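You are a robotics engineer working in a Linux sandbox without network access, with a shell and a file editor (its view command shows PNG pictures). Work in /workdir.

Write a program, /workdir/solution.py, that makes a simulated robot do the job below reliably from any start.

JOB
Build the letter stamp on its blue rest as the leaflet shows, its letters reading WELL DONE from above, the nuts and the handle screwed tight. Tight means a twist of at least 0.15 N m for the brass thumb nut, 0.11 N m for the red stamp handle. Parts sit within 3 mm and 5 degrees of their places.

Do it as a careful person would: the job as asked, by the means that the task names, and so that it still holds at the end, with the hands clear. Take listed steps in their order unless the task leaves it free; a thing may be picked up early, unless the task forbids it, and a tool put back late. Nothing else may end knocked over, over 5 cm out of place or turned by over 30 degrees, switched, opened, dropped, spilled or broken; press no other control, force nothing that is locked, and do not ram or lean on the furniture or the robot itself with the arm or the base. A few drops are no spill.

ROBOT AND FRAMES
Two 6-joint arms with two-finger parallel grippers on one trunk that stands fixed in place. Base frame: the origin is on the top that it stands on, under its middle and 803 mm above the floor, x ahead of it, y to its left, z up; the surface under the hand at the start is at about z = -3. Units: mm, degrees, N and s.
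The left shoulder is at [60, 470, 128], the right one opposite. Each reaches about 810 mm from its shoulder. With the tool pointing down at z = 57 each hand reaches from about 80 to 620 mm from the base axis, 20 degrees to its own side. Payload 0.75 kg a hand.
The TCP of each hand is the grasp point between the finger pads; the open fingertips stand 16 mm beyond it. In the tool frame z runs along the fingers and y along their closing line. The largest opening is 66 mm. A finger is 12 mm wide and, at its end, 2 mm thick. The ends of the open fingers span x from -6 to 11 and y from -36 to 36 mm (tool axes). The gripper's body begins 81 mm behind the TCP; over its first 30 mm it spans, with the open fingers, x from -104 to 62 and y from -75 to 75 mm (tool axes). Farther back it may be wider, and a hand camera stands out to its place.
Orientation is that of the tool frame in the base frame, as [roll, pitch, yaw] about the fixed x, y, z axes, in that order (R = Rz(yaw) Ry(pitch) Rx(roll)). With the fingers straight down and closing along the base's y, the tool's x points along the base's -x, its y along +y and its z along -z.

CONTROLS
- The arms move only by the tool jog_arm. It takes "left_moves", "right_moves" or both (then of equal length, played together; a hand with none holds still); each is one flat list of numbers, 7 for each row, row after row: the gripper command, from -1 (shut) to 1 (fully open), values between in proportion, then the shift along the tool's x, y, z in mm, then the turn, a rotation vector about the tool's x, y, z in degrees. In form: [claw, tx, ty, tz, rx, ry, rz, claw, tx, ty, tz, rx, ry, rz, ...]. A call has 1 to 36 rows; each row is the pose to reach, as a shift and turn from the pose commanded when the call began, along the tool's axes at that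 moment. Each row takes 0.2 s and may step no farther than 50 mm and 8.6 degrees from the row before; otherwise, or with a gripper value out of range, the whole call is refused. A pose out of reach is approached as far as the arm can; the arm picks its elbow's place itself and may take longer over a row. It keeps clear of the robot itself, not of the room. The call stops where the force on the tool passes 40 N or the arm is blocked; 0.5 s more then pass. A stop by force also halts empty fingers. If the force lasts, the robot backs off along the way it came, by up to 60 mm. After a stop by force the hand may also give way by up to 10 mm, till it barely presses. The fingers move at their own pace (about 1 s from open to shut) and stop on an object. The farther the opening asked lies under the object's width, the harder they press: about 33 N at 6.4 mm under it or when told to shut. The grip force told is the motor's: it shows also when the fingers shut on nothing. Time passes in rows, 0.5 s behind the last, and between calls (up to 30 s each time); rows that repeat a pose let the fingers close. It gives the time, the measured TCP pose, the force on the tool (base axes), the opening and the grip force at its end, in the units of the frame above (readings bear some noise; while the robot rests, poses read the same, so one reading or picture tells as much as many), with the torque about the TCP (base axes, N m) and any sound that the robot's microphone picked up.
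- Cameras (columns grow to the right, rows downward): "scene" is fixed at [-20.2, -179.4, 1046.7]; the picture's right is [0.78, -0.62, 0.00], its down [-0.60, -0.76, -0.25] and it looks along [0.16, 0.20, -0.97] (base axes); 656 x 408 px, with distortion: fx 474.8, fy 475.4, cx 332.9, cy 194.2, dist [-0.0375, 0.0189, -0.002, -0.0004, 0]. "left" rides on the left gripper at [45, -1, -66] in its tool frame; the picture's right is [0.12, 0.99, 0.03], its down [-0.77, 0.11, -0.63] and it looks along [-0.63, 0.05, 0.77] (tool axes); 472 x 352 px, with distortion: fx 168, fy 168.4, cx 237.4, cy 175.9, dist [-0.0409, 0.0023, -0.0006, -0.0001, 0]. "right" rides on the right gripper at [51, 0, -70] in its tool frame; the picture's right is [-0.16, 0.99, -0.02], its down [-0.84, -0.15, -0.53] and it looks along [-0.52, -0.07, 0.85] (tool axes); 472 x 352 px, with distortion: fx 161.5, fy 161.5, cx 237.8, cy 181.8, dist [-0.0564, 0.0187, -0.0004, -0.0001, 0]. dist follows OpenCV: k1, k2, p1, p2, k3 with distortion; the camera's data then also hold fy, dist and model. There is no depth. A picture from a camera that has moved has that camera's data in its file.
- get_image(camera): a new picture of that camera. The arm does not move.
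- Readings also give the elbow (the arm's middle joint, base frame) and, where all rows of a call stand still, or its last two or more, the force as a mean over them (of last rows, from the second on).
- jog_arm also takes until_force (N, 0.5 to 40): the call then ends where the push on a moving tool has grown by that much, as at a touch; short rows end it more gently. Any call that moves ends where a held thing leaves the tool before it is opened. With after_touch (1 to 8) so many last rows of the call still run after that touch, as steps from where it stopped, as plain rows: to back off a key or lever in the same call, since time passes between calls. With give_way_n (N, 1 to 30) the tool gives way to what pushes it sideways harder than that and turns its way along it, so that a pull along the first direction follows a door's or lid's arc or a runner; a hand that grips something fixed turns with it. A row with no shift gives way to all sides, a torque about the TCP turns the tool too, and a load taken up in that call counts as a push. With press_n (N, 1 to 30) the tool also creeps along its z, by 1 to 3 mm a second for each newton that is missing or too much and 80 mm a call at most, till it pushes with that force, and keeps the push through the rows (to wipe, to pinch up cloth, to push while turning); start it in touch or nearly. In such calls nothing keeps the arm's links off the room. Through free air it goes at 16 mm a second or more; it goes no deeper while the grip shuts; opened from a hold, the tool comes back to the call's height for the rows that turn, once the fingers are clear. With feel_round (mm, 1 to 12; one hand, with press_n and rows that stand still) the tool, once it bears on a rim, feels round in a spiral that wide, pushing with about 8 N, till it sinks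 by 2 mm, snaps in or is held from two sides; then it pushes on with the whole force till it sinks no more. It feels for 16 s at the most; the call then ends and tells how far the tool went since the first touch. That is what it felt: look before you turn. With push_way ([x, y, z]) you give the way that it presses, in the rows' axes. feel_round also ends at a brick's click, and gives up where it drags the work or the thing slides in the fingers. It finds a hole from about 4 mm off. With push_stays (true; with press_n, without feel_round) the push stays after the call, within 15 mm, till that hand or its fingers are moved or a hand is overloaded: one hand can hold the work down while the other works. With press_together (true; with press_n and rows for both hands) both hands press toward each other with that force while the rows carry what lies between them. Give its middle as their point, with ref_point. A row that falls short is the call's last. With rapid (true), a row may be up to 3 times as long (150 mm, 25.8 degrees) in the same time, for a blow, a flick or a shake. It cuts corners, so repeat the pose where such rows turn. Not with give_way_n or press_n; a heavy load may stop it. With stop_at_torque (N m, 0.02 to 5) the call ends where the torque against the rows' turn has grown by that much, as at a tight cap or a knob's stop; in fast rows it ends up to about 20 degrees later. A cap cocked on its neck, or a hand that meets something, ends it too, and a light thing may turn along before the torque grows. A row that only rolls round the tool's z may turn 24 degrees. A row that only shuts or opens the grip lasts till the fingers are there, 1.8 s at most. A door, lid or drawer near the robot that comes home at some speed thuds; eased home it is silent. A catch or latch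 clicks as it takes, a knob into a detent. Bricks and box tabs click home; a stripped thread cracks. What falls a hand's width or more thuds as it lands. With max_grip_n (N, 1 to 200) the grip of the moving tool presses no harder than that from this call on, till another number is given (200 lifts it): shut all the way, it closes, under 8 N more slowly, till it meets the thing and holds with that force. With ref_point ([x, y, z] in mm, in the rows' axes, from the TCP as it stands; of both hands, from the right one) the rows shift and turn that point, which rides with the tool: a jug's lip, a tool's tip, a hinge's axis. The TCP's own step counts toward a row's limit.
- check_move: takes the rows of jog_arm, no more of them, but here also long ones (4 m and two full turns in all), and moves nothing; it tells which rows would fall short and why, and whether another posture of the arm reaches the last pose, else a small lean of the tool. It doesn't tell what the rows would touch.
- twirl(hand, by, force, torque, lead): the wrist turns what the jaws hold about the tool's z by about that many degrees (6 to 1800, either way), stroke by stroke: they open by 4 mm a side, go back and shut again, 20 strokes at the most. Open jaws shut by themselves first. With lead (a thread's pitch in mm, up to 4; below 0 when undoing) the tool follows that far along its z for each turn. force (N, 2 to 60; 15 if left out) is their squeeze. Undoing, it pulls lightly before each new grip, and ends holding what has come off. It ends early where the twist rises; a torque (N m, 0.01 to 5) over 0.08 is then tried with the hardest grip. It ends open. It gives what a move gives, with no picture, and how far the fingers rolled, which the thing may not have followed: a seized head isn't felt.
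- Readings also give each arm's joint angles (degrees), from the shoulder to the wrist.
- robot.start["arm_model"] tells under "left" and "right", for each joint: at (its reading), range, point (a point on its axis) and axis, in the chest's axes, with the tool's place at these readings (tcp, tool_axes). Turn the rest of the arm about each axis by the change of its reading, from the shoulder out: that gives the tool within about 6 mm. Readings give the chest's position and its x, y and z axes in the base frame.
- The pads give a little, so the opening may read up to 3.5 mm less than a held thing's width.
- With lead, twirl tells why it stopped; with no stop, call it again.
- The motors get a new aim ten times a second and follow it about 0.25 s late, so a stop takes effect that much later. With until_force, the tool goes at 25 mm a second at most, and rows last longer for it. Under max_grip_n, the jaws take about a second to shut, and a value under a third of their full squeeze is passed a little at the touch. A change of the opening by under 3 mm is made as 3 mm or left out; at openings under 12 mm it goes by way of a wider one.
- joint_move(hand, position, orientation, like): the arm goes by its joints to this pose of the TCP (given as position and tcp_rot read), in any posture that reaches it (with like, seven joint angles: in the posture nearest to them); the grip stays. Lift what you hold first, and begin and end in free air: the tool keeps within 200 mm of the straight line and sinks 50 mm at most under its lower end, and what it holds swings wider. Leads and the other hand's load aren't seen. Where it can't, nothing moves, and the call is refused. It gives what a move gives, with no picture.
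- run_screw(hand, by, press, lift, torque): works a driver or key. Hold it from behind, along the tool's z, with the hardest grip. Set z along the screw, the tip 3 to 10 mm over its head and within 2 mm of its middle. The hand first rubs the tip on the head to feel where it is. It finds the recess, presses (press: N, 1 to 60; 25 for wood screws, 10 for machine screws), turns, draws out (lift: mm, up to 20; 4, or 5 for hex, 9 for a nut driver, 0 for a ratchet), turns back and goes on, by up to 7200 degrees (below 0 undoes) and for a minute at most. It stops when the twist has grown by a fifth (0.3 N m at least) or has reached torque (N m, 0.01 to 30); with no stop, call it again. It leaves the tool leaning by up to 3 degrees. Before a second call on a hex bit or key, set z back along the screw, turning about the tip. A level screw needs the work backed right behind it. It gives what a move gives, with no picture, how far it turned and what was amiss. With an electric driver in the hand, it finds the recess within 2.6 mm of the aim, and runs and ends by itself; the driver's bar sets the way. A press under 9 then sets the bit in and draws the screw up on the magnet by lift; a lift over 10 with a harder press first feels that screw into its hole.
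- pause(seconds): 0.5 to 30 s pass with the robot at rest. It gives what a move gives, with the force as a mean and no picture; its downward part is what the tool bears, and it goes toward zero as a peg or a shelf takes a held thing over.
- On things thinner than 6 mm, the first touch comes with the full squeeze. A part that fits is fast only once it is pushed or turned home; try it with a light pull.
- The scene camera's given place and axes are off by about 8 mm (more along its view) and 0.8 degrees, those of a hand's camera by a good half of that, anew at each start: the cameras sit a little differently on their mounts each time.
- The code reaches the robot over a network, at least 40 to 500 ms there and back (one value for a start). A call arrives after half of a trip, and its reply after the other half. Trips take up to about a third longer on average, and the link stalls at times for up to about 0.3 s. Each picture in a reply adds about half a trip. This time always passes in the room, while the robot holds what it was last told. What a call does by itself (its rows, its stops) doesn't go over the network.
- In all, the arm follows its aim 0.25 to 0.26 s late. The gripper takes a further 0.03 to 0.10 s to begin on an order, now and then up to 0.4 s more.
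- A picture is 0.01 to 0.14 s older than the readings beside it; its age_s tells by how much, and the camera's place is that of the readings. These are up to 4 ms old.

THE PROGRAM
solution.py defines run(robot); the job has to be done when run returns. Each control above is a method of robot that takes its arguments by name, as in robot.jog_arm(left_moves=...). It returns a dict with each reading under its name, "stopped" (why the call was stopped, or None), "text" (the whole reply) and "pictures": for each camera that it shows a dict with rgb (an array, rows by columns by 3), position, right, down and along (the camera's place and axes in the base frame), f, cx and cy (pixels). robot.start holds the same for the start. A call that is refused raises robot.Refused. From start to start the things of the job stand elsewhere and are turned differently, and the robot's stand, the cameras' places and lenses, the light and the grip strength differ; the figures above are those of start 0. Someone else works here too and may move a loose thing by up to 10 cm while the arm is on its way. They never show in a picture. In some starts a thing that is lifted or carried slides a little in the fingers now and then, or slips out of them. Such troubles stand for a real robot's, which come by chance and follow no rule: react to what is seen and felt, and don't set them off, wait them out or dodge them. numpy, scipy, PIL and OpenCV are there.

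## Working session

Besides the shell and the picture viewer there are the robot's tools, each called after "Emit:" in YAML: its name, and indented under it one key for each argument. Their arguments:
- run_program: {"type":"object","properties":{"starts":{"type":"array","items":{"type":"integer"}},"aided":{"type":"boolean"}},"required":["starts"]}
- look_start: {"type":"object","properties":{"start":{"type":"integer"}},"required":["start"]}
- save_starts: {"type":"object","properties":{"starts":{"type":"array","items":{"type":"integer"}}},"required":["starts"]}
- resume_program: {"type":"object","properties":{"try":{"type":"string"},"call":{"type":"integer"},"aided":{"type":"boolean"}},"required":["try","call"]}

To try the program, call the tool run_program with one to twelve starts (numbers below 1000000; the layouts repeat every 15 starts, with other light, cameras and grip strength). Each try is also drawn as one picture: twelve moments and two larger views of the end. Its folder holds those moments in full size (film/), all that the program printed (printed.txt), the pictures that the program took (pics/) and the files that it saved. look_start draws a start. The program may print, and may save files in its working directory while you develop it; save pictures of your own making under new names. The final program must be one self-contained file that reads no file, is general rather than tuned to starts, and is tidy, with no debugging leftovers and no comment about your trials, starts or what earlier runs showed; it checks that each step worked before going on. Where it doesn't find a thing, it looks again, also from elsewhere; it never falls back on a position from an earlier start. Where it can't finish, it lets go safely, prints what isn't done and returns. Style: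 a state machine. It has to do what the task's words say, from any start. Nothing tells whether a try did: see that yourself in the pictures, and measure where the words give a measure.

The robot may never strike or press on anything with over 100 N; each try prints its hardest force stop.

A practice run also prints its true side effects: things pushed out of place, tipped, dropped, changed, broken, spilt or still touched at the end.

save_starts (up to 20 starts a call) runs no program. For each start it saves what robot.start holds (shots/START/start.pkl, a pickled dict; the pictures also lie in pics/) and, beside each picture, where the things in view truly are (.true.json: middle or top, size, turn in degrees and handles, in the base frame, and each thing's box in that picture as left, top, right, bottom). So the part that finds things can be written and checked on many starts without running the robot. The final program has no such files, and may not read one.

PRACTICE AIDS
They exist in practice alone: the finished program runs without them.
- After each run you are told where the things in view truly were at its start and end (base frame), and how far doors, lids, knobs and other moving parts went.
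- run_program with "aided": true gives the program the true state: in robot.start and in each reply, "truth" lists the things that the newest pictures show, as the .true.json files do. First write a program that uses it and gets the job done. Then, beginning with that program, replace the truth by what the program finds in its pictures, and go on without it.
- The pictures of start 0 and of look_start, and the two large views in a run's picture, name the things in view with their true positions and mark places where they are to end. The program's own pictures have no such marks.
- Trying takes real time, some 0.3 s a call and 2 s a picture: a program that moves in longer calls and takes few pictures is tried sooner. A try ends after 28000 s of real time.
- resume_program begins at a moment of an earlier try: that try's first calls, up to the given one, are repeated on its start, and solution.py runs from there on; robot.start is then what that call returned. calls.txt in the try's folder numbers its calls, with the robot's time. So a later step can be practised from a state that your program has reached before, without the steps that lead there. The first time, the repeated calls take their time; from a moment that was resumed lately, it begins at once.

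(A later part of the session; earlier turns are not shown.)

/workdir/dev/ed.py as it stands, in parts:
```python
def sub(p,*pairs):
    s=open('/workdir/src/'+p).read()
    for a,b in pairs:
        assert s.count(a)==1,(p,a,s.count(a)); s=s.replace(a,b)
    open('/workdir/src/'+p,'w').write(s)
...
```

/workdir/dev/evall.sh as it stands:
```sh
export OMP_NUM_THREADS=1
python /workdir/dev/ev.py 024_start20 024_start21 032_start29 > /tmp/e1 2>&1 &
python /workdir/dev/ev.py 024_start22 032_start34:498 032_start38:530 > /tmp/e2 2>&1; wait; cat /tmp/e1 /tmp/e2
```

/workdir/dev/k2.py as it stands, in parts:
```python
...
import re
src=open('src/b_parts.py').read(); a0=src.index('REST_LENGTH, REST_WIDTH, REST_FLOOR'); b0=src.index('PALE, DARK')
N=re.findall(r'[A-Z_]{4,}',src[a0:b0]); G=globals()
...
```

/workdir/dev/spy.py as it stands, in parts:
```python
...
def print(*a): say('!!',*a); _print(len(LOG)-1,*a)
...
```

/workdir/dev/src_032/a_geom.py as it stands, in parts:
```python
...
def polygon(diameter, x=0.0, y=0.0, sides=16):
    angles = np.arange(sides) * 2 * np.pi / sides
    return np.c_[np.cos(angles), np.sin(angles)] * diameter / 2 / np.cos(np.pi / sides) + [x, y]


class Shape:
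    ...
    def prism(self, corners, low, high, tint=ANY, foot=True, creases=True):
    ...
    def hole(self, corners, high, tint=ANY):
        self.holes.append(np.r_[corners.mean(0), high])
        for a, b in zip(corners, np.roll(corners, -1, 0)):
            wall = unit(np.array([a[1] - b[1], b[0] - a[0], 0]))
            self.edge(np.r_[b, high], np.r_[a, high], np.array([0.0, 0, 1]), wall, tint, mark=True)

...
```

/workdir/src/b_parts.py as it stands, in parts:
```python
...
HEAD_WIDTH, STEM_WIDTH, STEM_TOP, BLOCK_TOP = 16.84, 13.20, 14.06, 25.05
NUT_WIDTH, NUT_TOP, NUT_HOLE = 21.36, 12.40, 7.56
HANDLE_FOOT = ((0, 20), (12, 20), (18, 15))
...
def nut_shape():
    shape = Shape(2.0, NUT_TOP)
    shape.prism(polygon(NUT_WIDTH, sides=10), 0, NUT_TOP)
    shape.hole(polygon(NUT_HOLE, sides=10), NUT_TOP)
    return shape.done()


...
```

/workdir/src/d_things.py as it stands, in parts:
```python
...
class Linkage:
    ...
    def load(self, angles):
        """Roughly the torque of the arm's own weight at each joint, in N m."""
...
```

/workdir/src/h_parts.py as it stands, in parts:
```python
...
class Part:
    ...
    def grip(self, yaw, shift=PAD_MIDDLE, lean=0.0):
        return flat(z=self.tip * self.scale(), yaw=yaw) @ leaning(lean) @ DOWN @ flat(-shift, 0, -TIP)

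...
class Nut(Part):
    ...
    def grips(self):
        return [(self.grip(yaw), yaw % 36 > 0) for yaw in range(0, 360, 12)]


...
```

```bash
cd /workdir && cat > /tmp/e.py <<'EOF'
exec(open('/workdir/dev/ed.py').read())
sub('b_parts.py',("NUT_WIDTH, NUT_TOP, NUT_HOLE = 21.36, 12.40, 7.56","NUT_WIDTH, NUT_TOP, NUT_HOLE, BOSS_WIDTH, BOSS_TOP = 21.70, 12.20, 7.70, 14.00, 3.10"),
("""    shape.prism(polygon(NUT_WIDTH, sides=10), 0, NUT_TOP)
    shape.hole(polygon(NUT_HOLE, sides=10), NUT_TOP)""","""    shape.prism(polygon(NUT_WIDTH, sides=18), BOSS_TOP, NUT_TOP)
    shape.prism(polygon(BOSS_WIDTH, sides=12), 0, BOSS_TOP)
    shape.hole(polygon(NUT_HOLE, sides=14), NUT_TOP)"""))
sub('h_parts.py',("[(self.grip(yaw), yaw % 36 > 0) for yaw in range(0, 360, 12)]","[(self.grip(yaw), 0) for yaw in range(0, 360, 15)]"))
EOF
python /tmp/e.py; X="REF=1" bash dev/evall.sh; grep -h " nu:" runs/024_start21/ev.txt runs/032_start38/ev.txt | cut -c1-200 | head -64
```

```text
20 re 0.74/1.9/0 fr 0.82/1.8/0 st 0.68/2.0/0 pl 0.74/1.0/0 le 0.78/1.8/0 nu 0.82/2.6/0 | fr 0.7/1.0 le 0.7/1.2 nu 1.2/1.4 onrest 1.0/3.0 pl 0.9/1.7 s=1.038
21 re 0.74/1.9/0 fr 0.85/1.3/0 st 0.69/2.1/0 pl 0.72/1.6/0 le 0.81/1.7/0 nu 0.76/2.0/0 ha 0.67/1.8/0 | fr 0.2/0.5 ha 1.0/1.5 le 0.6/1.3 nu 1.3/2.2 onrest 0.8/2.1 pl 0.7/0.9 s=0.973
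29 re 0.74/2.0/1 fr 0.82/1.7/0 st 0.67/1.4/0 pl 0.79/1.2/0 le 0.79/1.6/0 nu 0.81/1.4/0 | fr 1.2/1.4 le 0.5/1.1 nu 0.7/1.1 onrest 0.8/3.0 pl 0.4/1.0 s=0.982
22 re 0.73/1.8/0 fr 0.78/1.8/0 st 0.66/2.7/1 pl 0.72/2.0/0 le 0.74/1.8/0 nu 0.79/2.0/0 ha 0.64/2.2/0 | fr 0.8/1.0 ha 0.6/1.0 le 0.6/1.1 nu 1.2/1.5 onrest 0.8/2.5 pl 0.9/1.4 s=0.963
34 re 0.58/2.3/13 fr 0.82/1.4/1 st 0.56/2.0/2 pl 0.65/1.3/0 le 0.77/1.6/0 nu 0.77/1.9/0 | fr 2.6/5.9 le 0.7/1.3 nu 0.9/1.8 onrest 0.8/4.0 pl 1.2/1.6 s=0.988
38 re 0.66/1.6/0 fr 0.80/1.6/0 st 0.54/2.7/2 pl 0.60/1.3/0 le 0.78/1.7/0 nu 0.76/1.3/0 | fr 0.4/0.7 le 0.7/1.5 nu 1.6/2.6 onrest 0.6/1.4 pl 0.4/0.9 s=0.958
294 grasp<new nu:63/0.77/2.0 s=0.972
296 grasp<new nu:60/0.83/1.0 s=0.972
301 watch<carry nu:47/0.89/1.2 re:198/0.65/3.9 re:207/0.64/2.8 st:138/0.67/5.7 st:138/0.68/2.4 pl:116/0.69/1.2 off [ 1.3  0.1 42.8] true [-0.9  0.3] fr 1.8 s=0.972
303 watch<touch nu:47/0.80/1.2 re:178/0.63/2.8 st:139/0.51/1.7 st:139/0.50/2.1 pl:124/0.59/2.4 off [-0.2 -0.3 14.6] true [-1.8  0. ] fr 1.6 s=0.972
306 watch<height nu:47/0.83/0.8 re:172/0.59/1.0 re:172/0.59/0.9 st:136/0.49/1.1 st:136/0.49/1.8 pl:118/0.62/1.4 off [-1.2 -0.4  7.5] true [-2.8 -0.2] fr 1.4 s=0.972
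309 watch<height nu:46/0.39/3.9 nu:47/0.65/0.9 re:170/0.57/2.1 re:173/0.57/1.5 st:131/0.55/1.2 st:149/0.49/1.5 pl:113/0.66/1.4 off [0.2 0.7 5. ] true [0.1 0.5] fr 0.3 s=0.972
314 regrip<screw re:142/0.59/1.3 re:142/0.59/0.5 st:140/0.64/0.9 nu:62/0.86/1.5 pl:125/0.70/0.7 off [0.1 0.3 5. ] true [0.1 0.5] fr 0.1 s=0.972
322 regrip<screw re:142/0.61/0.8 re:142/0.61/0.5 st:140/0.67/0.7 nu:62/0.82/1.3 pl:125/0.72/0.5 off [0.2 0.2 4.1] true [0.1 0.5] fr 0.1 s=0.972
330 regrip<screw re:141/0.58/0.8 re:141/0.58/0.7 st:154/0.59/1.1 st:152/0.60/1.4 nu:64/0.85/1.3 pl:124/0.73/1.0 off [0.1 0.2 3.2] true [0.1 0.5] fr 0.7 s=0.972
338 regrip<screw re:141/0.57/1.3 re:141/0.57/0.5 st:141/0.64/0.7 nu:62/0.83/1.0 pl:124/0.71/0.8 off [0.1 0.1 2.4] true [0.1 0.5] fr 0.7 s=0.972
346 regrip<screw re:141/0.61/0.9 re:141/0.60/0.9 st:141/0.70/0.6 nu:66/0.84/0.9 pl:123/0.73/0.8 off [0.1 0.1 1.5] true [-0.9  0.3] fr 0.6 s=0.972
354 regrip<screw re:142/0.60/0.6 re:142/0.59/0.4 st:142/0.51/2.7 st:148/0.49/2.5 nu:62/0.80/1.9 pl:125/0.65/7.0 off [0.4 0.1 0.7] true [0.1 0.5] fr 0.4 s=0.972
360 regrip<tight re:142/0.55/0.8 re:142/0.53/0.4 st:140/0.55/5.0 st:140/0.56/4.9 nu:60/0.78/2.3 pl:122/0.65/3.2 off [0.3 0.5 0.7] true [0.1 0.5] fr 0.1 s=0.972
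372 release<new re:213/0.65/2.9 st:84/0.57/2.6 st:84/0.57/2.4 nu:62/0.71/2.5 pl:56/0.69/3.8 off [0.  0.4 0.3] true [-0.9 -0.7] fr 0.2 s=0.972
374 grasp<new nu:62/0.85/1.7 s=0.972
377 grasp<new nu:62/0.81/1.5 s=0.972
382 watch<carry nu:49/0.78/1.8 re:125/0.71/3.4 st:90/0.70/2.6 pl:95/0.73/2.1 off [-0.2  2.4 40.8] true [-1.6  2.1] fr 0.4 s=0.972
384 watch<touch nu:50/0.75/1.5 re:70/0.61/2.2 re:70/0.62/0.7 st:64/0.78/3.3 pl:71/0.75/1.5 off [-1.6  1.1 14.4] true [-2.3  0.9] fr 0.6 s=0.972
389 watch<height nu:50/0.71/2.5 re:69/0.64/2.0 st:66/0.72/1.6 pl:70/0.68/1.2 off [-0.1  0.4  5.3] true [ 0.8 -0.3] fr 1.1 s=0.972
392 watch<height nu:52/0.52/2.2 nu:50/0.61/0.8 re:88/0.64/2.2 st:60/0.72/1.6 pl:65/0.69/1.1 off [-0.5  0.3  4.1] true [ 0.8 -0.3] fr 1.8 s=0.972
397 regrip<screw re:65/0.63/0.9 st:66/0.69/1.0 nu:62/0.75/1.7 pl:73/0.67/1.0 off [-0.   0.3  4.6] true [ 0.8 -0.3] fr 1.5 s=0.972
406 regrip<screw re:63/0.66/1.8 st:64/0.69/1.1 nu:56/0.77/1.9 pl:71/0.64/0.9 off [-0.2  0.3  3.7] true [ 0.8 -0.3] fr 1.4 s=0.972
415 regrip<screw re:65/0.67/0.4 st:64/0.71/0.7 nu:62/0.74/1.7 pl:71/0.66/1.6 off [-0.   0.3  2.9] true [0.6 0.7] fr 1.3 s=0.972
424 regrip<screw re:64/0.65/1.2 st:64/0.66/1.6 nu:60/0.73/2.9 pl:71/0.65/1.2 off [0.3 0.7 2.3] true [ 0.8 -0.3] fr 1.2 s=0.972
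432 regrip<screw re:64/0.64/0.9 st:63/0.69/2.7 nu:60/0.73/2.8 pl:71/0.62/0.9 off [0.2 0.7 1.7] true [0.8 0.7] fr 1.2 s=0.972
438 regrip<tight re:64/0.64/0.7 st:64/0.70/1.9 nu:61/0.77/2.5 pl:70/0.65/1.1 off [0.2 0.7 1.6] true [0.8 0.7] fr 1.0 s=0.972
456 regrip<tight re:60/0.65/0.8 st:65/0.68/2.4 nu:56/0.80/2.5 pl:72/0.64/1.5 off [0.  0.6 1.6] true [0.8 0.7] fr 1.1 s=0.972
471 release<new re:242/0.65/2.9 st:132/0.53/1.9 st:131/0.53/1.2 nu:61/0.79/3.3 pl:112/0.59/1.0 off [0.7 0.4 0.2] true [-0.1  0.5] fr 0.9 s=0.972
474 regrip<tight re:187/0.66/2.9 st:136/0.63/2.7 nu:61/0.78/2.9 pl:116/0.73/1.8 off [0.5 0.4 0.8] true [-0.8 -0.7] fr 1.2 s=0.972
480 release<new re:184/0.71/3.4 st:126/0.50/2.1 st:125/0.50/2.2 nu:59/0.81/3.3 pl:119/0.54/2.1 off [0.6 0.6 0.2] true [ 0.1 -0.5] fr 1.6 s=0.972
543 check_stamp< re:267/0.76/4.2 re:251/0.73/3.4 st:115/0.79/1.8 nu:50/0.72/2.4 nu:51/0.68/1.8 ha:59/0.83/3.0 pl:174/0.78/1.6 off [-0.1 -0.2 -0.7] true [-0.  0.] fr 1.3 s=0.973
546 check_stamp< re:285/0.74/4.2 re:284/0.75/3.4 st:109/0.72/4.6 st:107/0.72/1.5 nu:52/0.68/2.8 nu:46/0.65/2.5 ha:59/0.85/3.2 pl:172/0.80/3.6 off [ 0.  -0.1 -1. ] true [-0.  0.] fr 1.3 s=0.973
325 close_on<gra nu:65/0.81/1.2 s=0.958
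327 close_on<gra nu:72/0.73/0.8 s=0.958
332 watch<carry nu:53/0.90/1.3 re:288/0.61/1.7 re:284/0.61/0.7 st:107/0.57/1.7 st:109/0.58/1.6 pl:106/0.59/1.8 off [ 2.1 -1.4 43.5] true [ 0.7 -0.4] fr 0.1 s=0.959
334 watch<touch nu:54/0.80/0.9 re:262/0.55/1.4 re:256/0.54/1.2 st:84/0.53/1.4 st:84/0.53/0.5 pl:60/0.51/0.8 off [ 0.2 -0.2 13.4] true [-0.2 -0.1] fr 0.2 s=0.959
337 watch<height nu:54/0.81/0.7 re:247/0.52/1.9 re:244/0.51/1.5 st:110/0.53/1.2 st:110/0.53/1.2 pl:84/0.55/1.0 off [ 0.4 -0.   6.6] true [ 0.1 -0.1] fr 0.5 s=0.959
340 watch<height nu:54/0.55/1.7 nu:52/0.56/0.8 re:165/0.60/1.3 re:165/0.60/1.2 st:149/0.59/1.1 st:149/0.59/1.0 pl:94/0.66/1.1 off [ 0.3 -0.1  6.3] true [0.1 0.9] fr 0.4 s=0.959
344 watch<touch nu:53/0.81/0.5 re:247/0.54/1.9 re:246/0.54/1.7 st:89/0.34/2.5 st:89/0.38/0.8 MISSING stack off [ 0.7 -0.8 10.4] true [-0.3 -0.1] fr 0.7 s=0.959
349 watch<height nu:53/0.86/0.4 re:277/0.52/2.0 re:258/0.53/1.6 st:114/0.54/1.4 st:73/0.38/1.9 pl:89/0.55/0.7 off [ 0.3 -0.1  6.7] true [-0.2 -0.1] fr 0.4 s=0.959
352 watch<height nu:53/0.53/1.8 nu:52/0.52/0.8 re:165/0.61/1.2 re:160/0.60/1.2 st:149/0.56/1.0 st:149/0.56/0.9 pl:94/0.61/0.7 off [ 0.4 -0.1  6. ] true [-1.2  0.3] fr 0.6 s=0.959
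358 regrip<screw re:266/0.51/1.1 re:267/0.51/1.0 st:130/0.54/1.2 st:129/0.54/1.3 nu:65/0.82/1.8 pl:110/0.56/1.7 off [ 0.3 -0.2  5.8] true [-1.2  0.3] fr 0.5 s=0.959
367 regrip<screw re:236/0.57/1.0 re:240/0.57/1.2 st:130/0.60/1.4 st:128/0.60/1.7 nu:65/0.81/1.9 pl:109/0.64/1.2 off [ 0.4 -0.1  4.8] true [0.1 0.9] fr 0.6 s=0.959
375 regrip<screw re:250/0.51/1.3 re:238/0.51/1.4 st:152/0.50/1.9 st:142/0.51/2.1 nu:70/0.76/2.5 pl:120/0.53/1.4 off [ 0.6 -0.1  4. ] true [-0.3 -0.1] fr 0.5 s=0.959
384 regrip<screw re:235/0.54/1.2 re:235/0.52/1.3 st:131/0.57/1.3 st:126/0.57/1.7 nu:71/0.81/2.4 pl:112/0.60/1.8 off [ 0.6 -0.   3.2] true [-1.2  0.3] fr 0.8 s=0.959
394 regrip<screw re:231/0.50/1.1 re:215/0.50/0.6 st:157/0.51/1.3 st:151/0.51/2.0 nu:70/0.77/2.0 pl:118/0.59/2.1 off [ 0.5 -0.1  2.3] true [0.1 0.9] fr 0.5 s=0.958
404 regrip<screw re:235/0.54/1.4 re:209/0.51/0.6 st:158/0.48/1.2 st:147/0.49/1.8 nu:70/0.79/1.9 pl:118/0.55/1.7 off [ 0.4 -0.1  1.4] true [0.1 0.9] fr 0.4 s=0.958
413 regrip<screw re:238/0.52/1.3 re:220/0.52/0.6 st:168/0.52/1.1 st:155/0.51/1.7 nu:70/0.78/2.3 pl:117/0.59/1.4 off [ 0.5 -0.1  0.7] true [0.1 0.9] fr 0.5 s=0.958
422 regrip<screw re:228/0.52/1.1 re:216/0.51/1.0 st:176/0.49/1.1 st:171/0.50/1.8 nu:70/0.73/2.5 pl:114/0.57/1.0 off [0.6 0.  0.1] true [-0.9  0.2] fr 1.0 s=0.958
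430 regrip<tight re:185/0.53/0.7 re:179/0.52/0.6 st:205/0.47/5.2 st:131/0.48/3.9 nu:69/0.74/2.0 pl:109/0.49/3.5 off [ 0.  -0.4  0.1] true [-1.2 -0.7] fr 0.5 s=0.958
444 release<new re:232/0.56/0.5 re:244/0.55/0.5 st:148/0.46/3.9 st:148/0.46/3.8 nu:59/0.77/1.2 pl:128/0.53/3.1 off [ 0.  -0.2  0.1] true [ 0.1 -0.1] fr 0.7 s=0.959
447 close_on<gra nu:70/0.75/1.1 s=0.959
449 close_on<gra nu:68/0.67/1.9 s=0.959
454 watch<carry nu:55/0.89/1.8 re:207/0.53/2.2 re:211/0.48/0.5 st:127/0.48/1.8 st:127/0.49/2.0 pl:108/0.54/2.4 off [-0.   2.2 44.6] true [0.2 1. ] fr 0.6 s=0.959
456 watch<touch nu:54/0.81/0.8 re:213/0.54/0.9 re:214/0.47/0.8 st:201/0.50/4.7 st:199/0.51/3.5 pl:171/0.57/1.4 off [ 0.1  0.8 16.1] true [ 0.5 -1.2] fr 0.8 s=0.958
459 watch<height nu:54/0.73/0.6 re:217/0.52/1.3 re:172/0.53/0.5 st:265/0.51/6.3 st:259/0.50/5.9 pl:171/0.65/1.9 off [0.4 1.4 7.3] true [-0.1 -0.9] fr 0.1 s=0.958
462 watch<height nu:54/0.57/2.7 nu:54/0.56/0.7 re:101/0.52/1.3 re:98/0.46/0.4 st:82/0.62/2.9 st:83/0.57/1.4 pl:137/0.74/3.3 off [-0.3  0.8  6. ] true [ 1.2 -0.3] fr 1.1 s=0.958
466 watch<touch nu:55/0.74/2.9 re:206/0.49/1.1 re:212/0.39/1.1 st:238/0.52/6.2 st:228/0.52/6.3 MISSING stack off [-0.1 -0.4 14.2] true [-0.1 -0.9] fr 0.1 s=0.958
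469 watch<height nu:56/0.79/2.0 re:214/0.48/1.6 re:213/0.47/0.7 st:185/0.57/4.3 st:185/0.57/4.3 pl:172/0.58/1.3 off [ 2.4 -2.5  8.5] true [ 2.1 -3.8] fr 0.5 s=0.958
471 watch<touch nu:56/0.78/0.9 re:208/0.53/1.4 re:208/0.49/0.4 st:186/0.57/3.7 st:170/0.56/3.8 pl:180/0.57/1.4 off [ 3.6 -3.7 14.5] true [ 3.6 -5.4] fr 0.3 s=0.958
475 watch<height nu:57/0.74/1.0 re:213/0.48/1.0 re:211/0.45/0.9 st:221/0.53/4.5 st:186/0.55/3.1 pl:172/0.58/0.3 off [ 1.4 -2.3  8.3] true [ 1.1 -3.4] fr 0.2 s=0.958
477 watch<touch nu:55/0.76/0.9 re:213/0.51/0.8 re:207/0.47/0.9 st:189/0.60/1.7 st:170/0.58/3.2 pl:179/0.60/1.0 off [ 3.  -3.4 14.3] true [ 2.7 -5.1] fr 0.1 s=0.958
482 watch<height nu:57/0.76/1.1 re:205/0.51/1.1 re:206/0.48/0.9 st:243/0.55/4.6 st:206/0.55/3.9 pl:173/0.62/1.1 off [ 3.3 -1.8  8.5] true [ 3.3 -3.2] fr 0.4 s=0.958
484 watch<touch nu:56/0.79/1.0 re:207/0.52/1.8 re:206/0.49/0.7 st:188/0.60/2.4 st:188/0.59/2.8 pl:177/0.61/0.8 off [ 1.  -1.8 16.1] true [ 1.1 -3.4] fr 0.3 s=0.958
```

```bash
cd /workdir && awk '$1<125' runs/032_start34/ev.txt | grep -v "go_over" | cut -c1-200; grep MISS runs/032_start34/ev.txt runs/032_start29/ev.txt runs/024*/ev.txt| awk -F: '$2+0>=125' | cut -c1-220; head -60 runs/032_start34/say.txt | cut -c1-200
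```

```text
16 get_bearings re:366/0.76/1.4 s=0.983
18 get_bearings re:428/0.09/2.2 re:410/0.13/5.0 MISSING rest s=0.983
20 get_bearings re:361/0.10/2.3 re:341/0.13/3.0 MISSING rest s=0.983
22 get_bearings re:318/0.12/2.8 re:318/0.15/2.8 MISSING rest s=0.983
25 get_bearings re:266/0.08/3.6 re:324/0.15/4.2 MISSING rest s=0.983
27 get_bearings re:378/0.11/2.2 re:377/0.11/2.2 MISSING rest s=0.983
29 get_bearings re:297/0.16/4.4 re:291/0.15/4.6 MISSING rest s=0.983
31 get_bearings re:309/0.11/2.1 re:359/0.12/2.6 MISSING rest s=0.983
60 close_on<gra fr:293/0.90/1.3 s=0.981
62 close_on<gra fr:281/0.77/2.1 s=0.986
66 watch<carry fr:268/0.82/1.5 re:145/0.30/3.1 re:165/0.25/3.1 MISSING rest s=0.988
74 examine<find re:356/0.69/1.8 s=0.987
78 watch<carry fr:268/0.83/0.9 re:146/0.59/4.6 re:146/0.59/4.4 s=0.981
81 watch<touch fr:268/0.82/0.5 re:81/0.17/1.9 re:81/0.42/1.8 MISSING rest off [ 0.5  0.2 13.2] true [-0.1  6.1] s=0.981
84 watch<height fr:268/0.83/1.3 re:94/0.31/2.1 re:92/0.39/1.3 MISSING rest off [-0.5  0.8  4.7] true [-1.   5.9] s=0.981
86 watch<touch fr:268/0.82/0.8 re:79/0.15/1.1 re:75/0.43/3.3 MISSING rest off [ 0.3  0.4 11.4] true [-0.1  6.1] s=0.981
89 watch<height fr:268/0.83/0.5 re:101/0.35/3.0 re:86/0.56/1.6 off [-1.7  5.1  4.8] true [-1.   5.9] s=0.983
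91 watch<height fr:268/0.83/0.4 re:88/0.54/2.1 re:88/0.54/0.5 off [-1.5  4.9  4.8] true [-0.9  4.9] s=0.984
94 release<new re:212/0.52/1.6 re:214/0.53/2.2 fr:297/0.77/6.5 fr:297/0.77/6.5 MISSING frame off [0. 0. 0.] true [-0.7  3.9] fr 4.0 s=0.985
103 examine<find fr:349/0.92/1.5 off [-0.8  6.1  2.5] true [-0.7  3.9] s=0.986
105 close_on<gra fr:364/0.90/1.0 off [-1.   6.1  2.4] true [-0.7  3.9] s=0.985
107 close_on<gra fr:341/0.83/1.4 off [-1.   6.1  2.3] true [-0.7  3.9] s=0.986
111 watch<carry fr:327/0.81/0.7 re:274/0.64/4.6 re:269/0.64/3.4 s=0.986
114 watch<touch fr:327/0.79/0.7 re:111/0.60/4.6 re:107/0.60/3.2 off [-2.8  2.3 13. ] true [-1.3  1.8] s=0.986
117 watch<height fr:327/0.81/0.4 re:155/0.69/3.1 off [-0.3 -0.5  4. ] true [ 1.2 -0.8] s=0.986
119 watch<height fr:328/0.82/0.8 re:157/0.73/0.6 off [-0.9 -0.4 -0.1] true [ 0.2 -1. ] s=0.986
122 release<new re:277/0.67/6.1 re:283/0.67/2.0 fr:361/0.90/1.6 off [ 1.1 -0.7 -0.1] true [ 0.2 -1. ] fr 1.0 s=0.986
runs/032_start34/ev.txt:356 watch<height pl:137/0.75/0.8 re:46/0.06/0.7 re:104/0.23/2.4 MISSING rest off [ 0.8 -0.3 10.3] true [-0.2  1. ] fr 0.4 s=0.985
runs/032_start34/ev.txt:380 watch<height nu:46/0.31/3.6 nu:46/0.67/3.9 re:141/0.59/1.6 re:141/0.59/0.6 st:154/0.41/1.8 st:154/0.41/1.3 MISSING stack off [-0.9 -1.2  4.3] true [-1.1 -0. ] fr 1.8 s=0.987
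runs/032_start34/ev.txt:464 regrip<tight re:136/0.54/0.9 re:136/0.54/0.4 st:125/0.44/2.1 st:125/0.45/2.7 nu:60/0.79/1.2 MISSING stack off [ 0.  -0.  -0.4] true [-1.1 -0. ] fr 0.5 s=0.987
runs/032_start34/ev.txt:494 watch<height nu:48/0.73/0.8 re:71/0.41/1.2 re:80/0.39/1.8 st:79/0.66/1.6 pl:84/0.66/1.3 MISSING rest off [-2.7  1.2  7.2] true [-3.   1.3] fr 0.5 s=0.988
runs/032_start29/ev.txt:309 watch<height pl:136/0.79/1.1 re:43/0.37/3.3 re:43/0.35/0.5 MISSING rest off [ 0.4 -0.1 11.9] true [-0. -1.] fr 0.6 s=0.981
runs/024_start22/ev.txt:504 regrip<screw re:104/0.58/0.8 re:99/0.49/1.0 st:130/0.53/3.1 st:108/0.60/6.6 nu:64/0.83/1.9 MISSING stack off [0.  0.  3.6] true [0.6 0.7] fr 1.3 s=0.962

GET_BEARINGS rest t=0 s=1.000
  go 1 r (279 -308 133) err (-0.6 1.5 -1.5) 0.2 F (-0 0 2) j7 36
  go 2 l (279 310 134) err (-1.1 0.1 -0.9) 0.2 F (0 0 1) j7 36
FIND rest
  go 3 r (201 -1 130) err (0.8 -1.2 -0.2) 0.2 F (-1 -5 -2) j7 73
 look 4 | guess 0.26@105,44 0.19@153,30 0.18@95,2
  go 5 r (149 -1 131) err (-1.2 -0.6 1.2) 0.1 F (1 6 1) j7 79
 look 6 | guess 0.26@153,34 0.25@105,44 0.21@157,52
  go 7 r (285 -1 129) err (-0.0 -0.8 -1.1) 0.3 F (-3 -6 -1) j7 64
 look 8 | guess 0.16@152,22 0.14@142,-6 0.13@160,60
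  go 9 r (201 -230 131) err (1.5 0.0 0.5) 0.4 F (2 3 2) j7 59
 look 10 | guess 0.11@65,-110 0.11@117,-138 0.10@107,-106
  go 11 r (112 60 117) err (1.4 0.3 1.6) 0.3 F (-0 -5 -1) j7 10
 look 12 | guess 0.17@103,40 0.15@129,28 0.14@101,22 re:415/0.19/5.0 re:355/0.47/7.3 re:371/0.16/2.9
  go 13 r (168 29 114) err (0.9 -0.8 -1.4) 0.3 F (1 2 -1) j7 93
 look 14 | guess 0.21@151,32 0.16@165,12 0.15@129,50 re:360/0.71/3.4
FOUND rest (135.4 32.1 -5.0) -105 tilt 0
  go 15 r (150 29 151) err (0.2 0.4 1.3) 0.3 F (0 0 -2) j7 94
 look 16 re:366/0.76/1.4
  go 17 r (148 32 60) err (-1.6 0.6 -0.4) 0.3 F (0 1 2) j7 84
 look 18 re:428/0.09/2.2 re:410/0.13/5.0 MISSING ['rest']
  go 19 r (142 45 105) err (-0.5 0.5 -0.4) 0.3 F (-1 -6 -1) j7 25
 look 20 re:361/0.10/2.3 re:341/0.13/3.0 MISSING ['rest']
  go 21 r (138 18 75) err (-0.0 0.3 0.4) 0.6 F (2 6 -0) j7 155
 look 22 re:318/0.12/2.8 re:318/0.15/2.8 MISSING ['rest']
  go 23 r (279 -310 134) err (-1.2 0.0 -0.6) 0.3 F (2 2 -1) j7 36
  go 24 l (147 32 149) err (-1.4 3.0 -0.6) 0.2 F (-1 6 -2) j7 64
 look 25 re:266/0.08/3.6 re:324/0.15/4.2 MISSING ['rest']
  go 26 l (149 32 58) err (-0.3 0.4 -2.1) 0.4 F (-0 -1 3) j7 74
 look 27 re:378/0.11/2.2 re:377/0.11/2.2 MISSING ['rest']
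  go 28 l (141 43 107) err (-1.4 -1.7 1.6) 0.3 F (0 1 -2) j7 135
 look 29 re:297/0.16/4.4 re:291/0.15/4.6 MISSING ['rest']
  go 30 l (140 17 75) err (1.7 -0.6 0.5) 0.3 F (0 5 -0) j7 6
 look 31 re:309/0.11/2.1 re:359/0.12/2.6 MISSING ['rest']
SNAP 31
FIND frame
  go 32 l (279 311 135) err (-0.6 0.6 0.2) 0.2 F (4 -2 1) j7 36
  go 33 r (116 -230 132) err (0.8 0.3 1.5) 0.2 F (-0 -2 -1) j7 77
 look 34 | guess 0.77@84,-242 0.31@90,-288 0.22@96,-308
  go 35 r (100 -240 115) err (0.8 -0.7 0.4) 0.2 F (0 3 1) j7 70
 look 36 | guess 0.74@84,-242 0.16@88,-266 0.14@80,-220 fr:399/0.93/1.2
FOUND frame (84.5 -241.5 10.7) -81 tilt 0
FIND plate
  go 37 r (116 -230 130) err (0.6 -0.1 0.4) 0.3 F (-1 -3 0) j7 77
 look 38 | guess 0.29@174,-228 0.21@134,-310 0.20@98,-284
  go 39 r (29 -230 129) err (-0.7 -0.0 -1.1) 0.3 F (0 -3 -1) j7 97
 look 40 | guess 0.26@59,-102 0.25@91,-142 0.24@143,-234
  go 41 r (203 -228 131) err (2.6 1.6 1.1) 0.4 F (-2 -3 -0) j7 59
 look 42 | guess 0.61@179,-224 0.28@187,-360 0.28@183,-332
  go 43 r (193 -224 115) err (-0.8 0.2 -0.1) 0.2 F (-0 1 1) j7 62
 look 44 | guess 0.59@177,-224 0.22@179,-242 0.21@167,-244 pl:226/0.71/0.9
FOUND plate (177.3 -223.1 11.5) -90 tilt 0
FIND nut
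  go 45 r (200 -231 130) err (-0.1 -0.6 0.3) 0.1 F (2 3 -0) j7 60
 look 46 | guess 0.16@104,-178 0.15@118,-196 0.14@106,-188
  go 47 r (115 -231 131) err (-0.3 -1.5 0.6) 0.3 F (1 2 0) j7 77
 look 48 | guess 0.79@27,-308 0.27@34,-302 0.19@37,-309
  go 49 r (42 -309 95) err (-0.5 -1.2 0.4) 0.3 F (0 2 1) j7 97
 look 50 | guess 0.57@28,-311 0.09@16,-308 0.09@38,-329 nu:35/0.57/1.0
```

```bash
cd /workdir && F=ev python dev/show2.py 032_start34 2 1.7 50 10 430 250 4r 14r 74 78 81 89; python - <<'EOF'
import pickle,cv2,numpy as np
L=pickle.load(open('/workdir/runs/032_start34/log.pkl','rb'))
a=cv2.imdecode(L[14][2]['pictures']['right']['rgb'],1)
print(a[100:140:8,200:280:16].tolist())
EOF
```

```text
[[[45, 59, 70], [47, 66, 77], [43, 61, 74], [44, 61, 72], [42, 60, 72]], [[40, 53, 65], [46, 64, 76], [41, 61, 72], [41, 63, 74], [44, 62, 72]], [[34, 53, 62], [42, 59, 72], [40, 63, 73], [43, 58, 72], [39, 56, 69]], [[28, 42, 53], [40, 61, 74], [40, 58, 70], [44, 61, 76], [41, 60, 72]], [[23, 34, 40], [41, 60, 71], [45, 63, 75], [34, 55, 67], [39, 60, 74]]]
```

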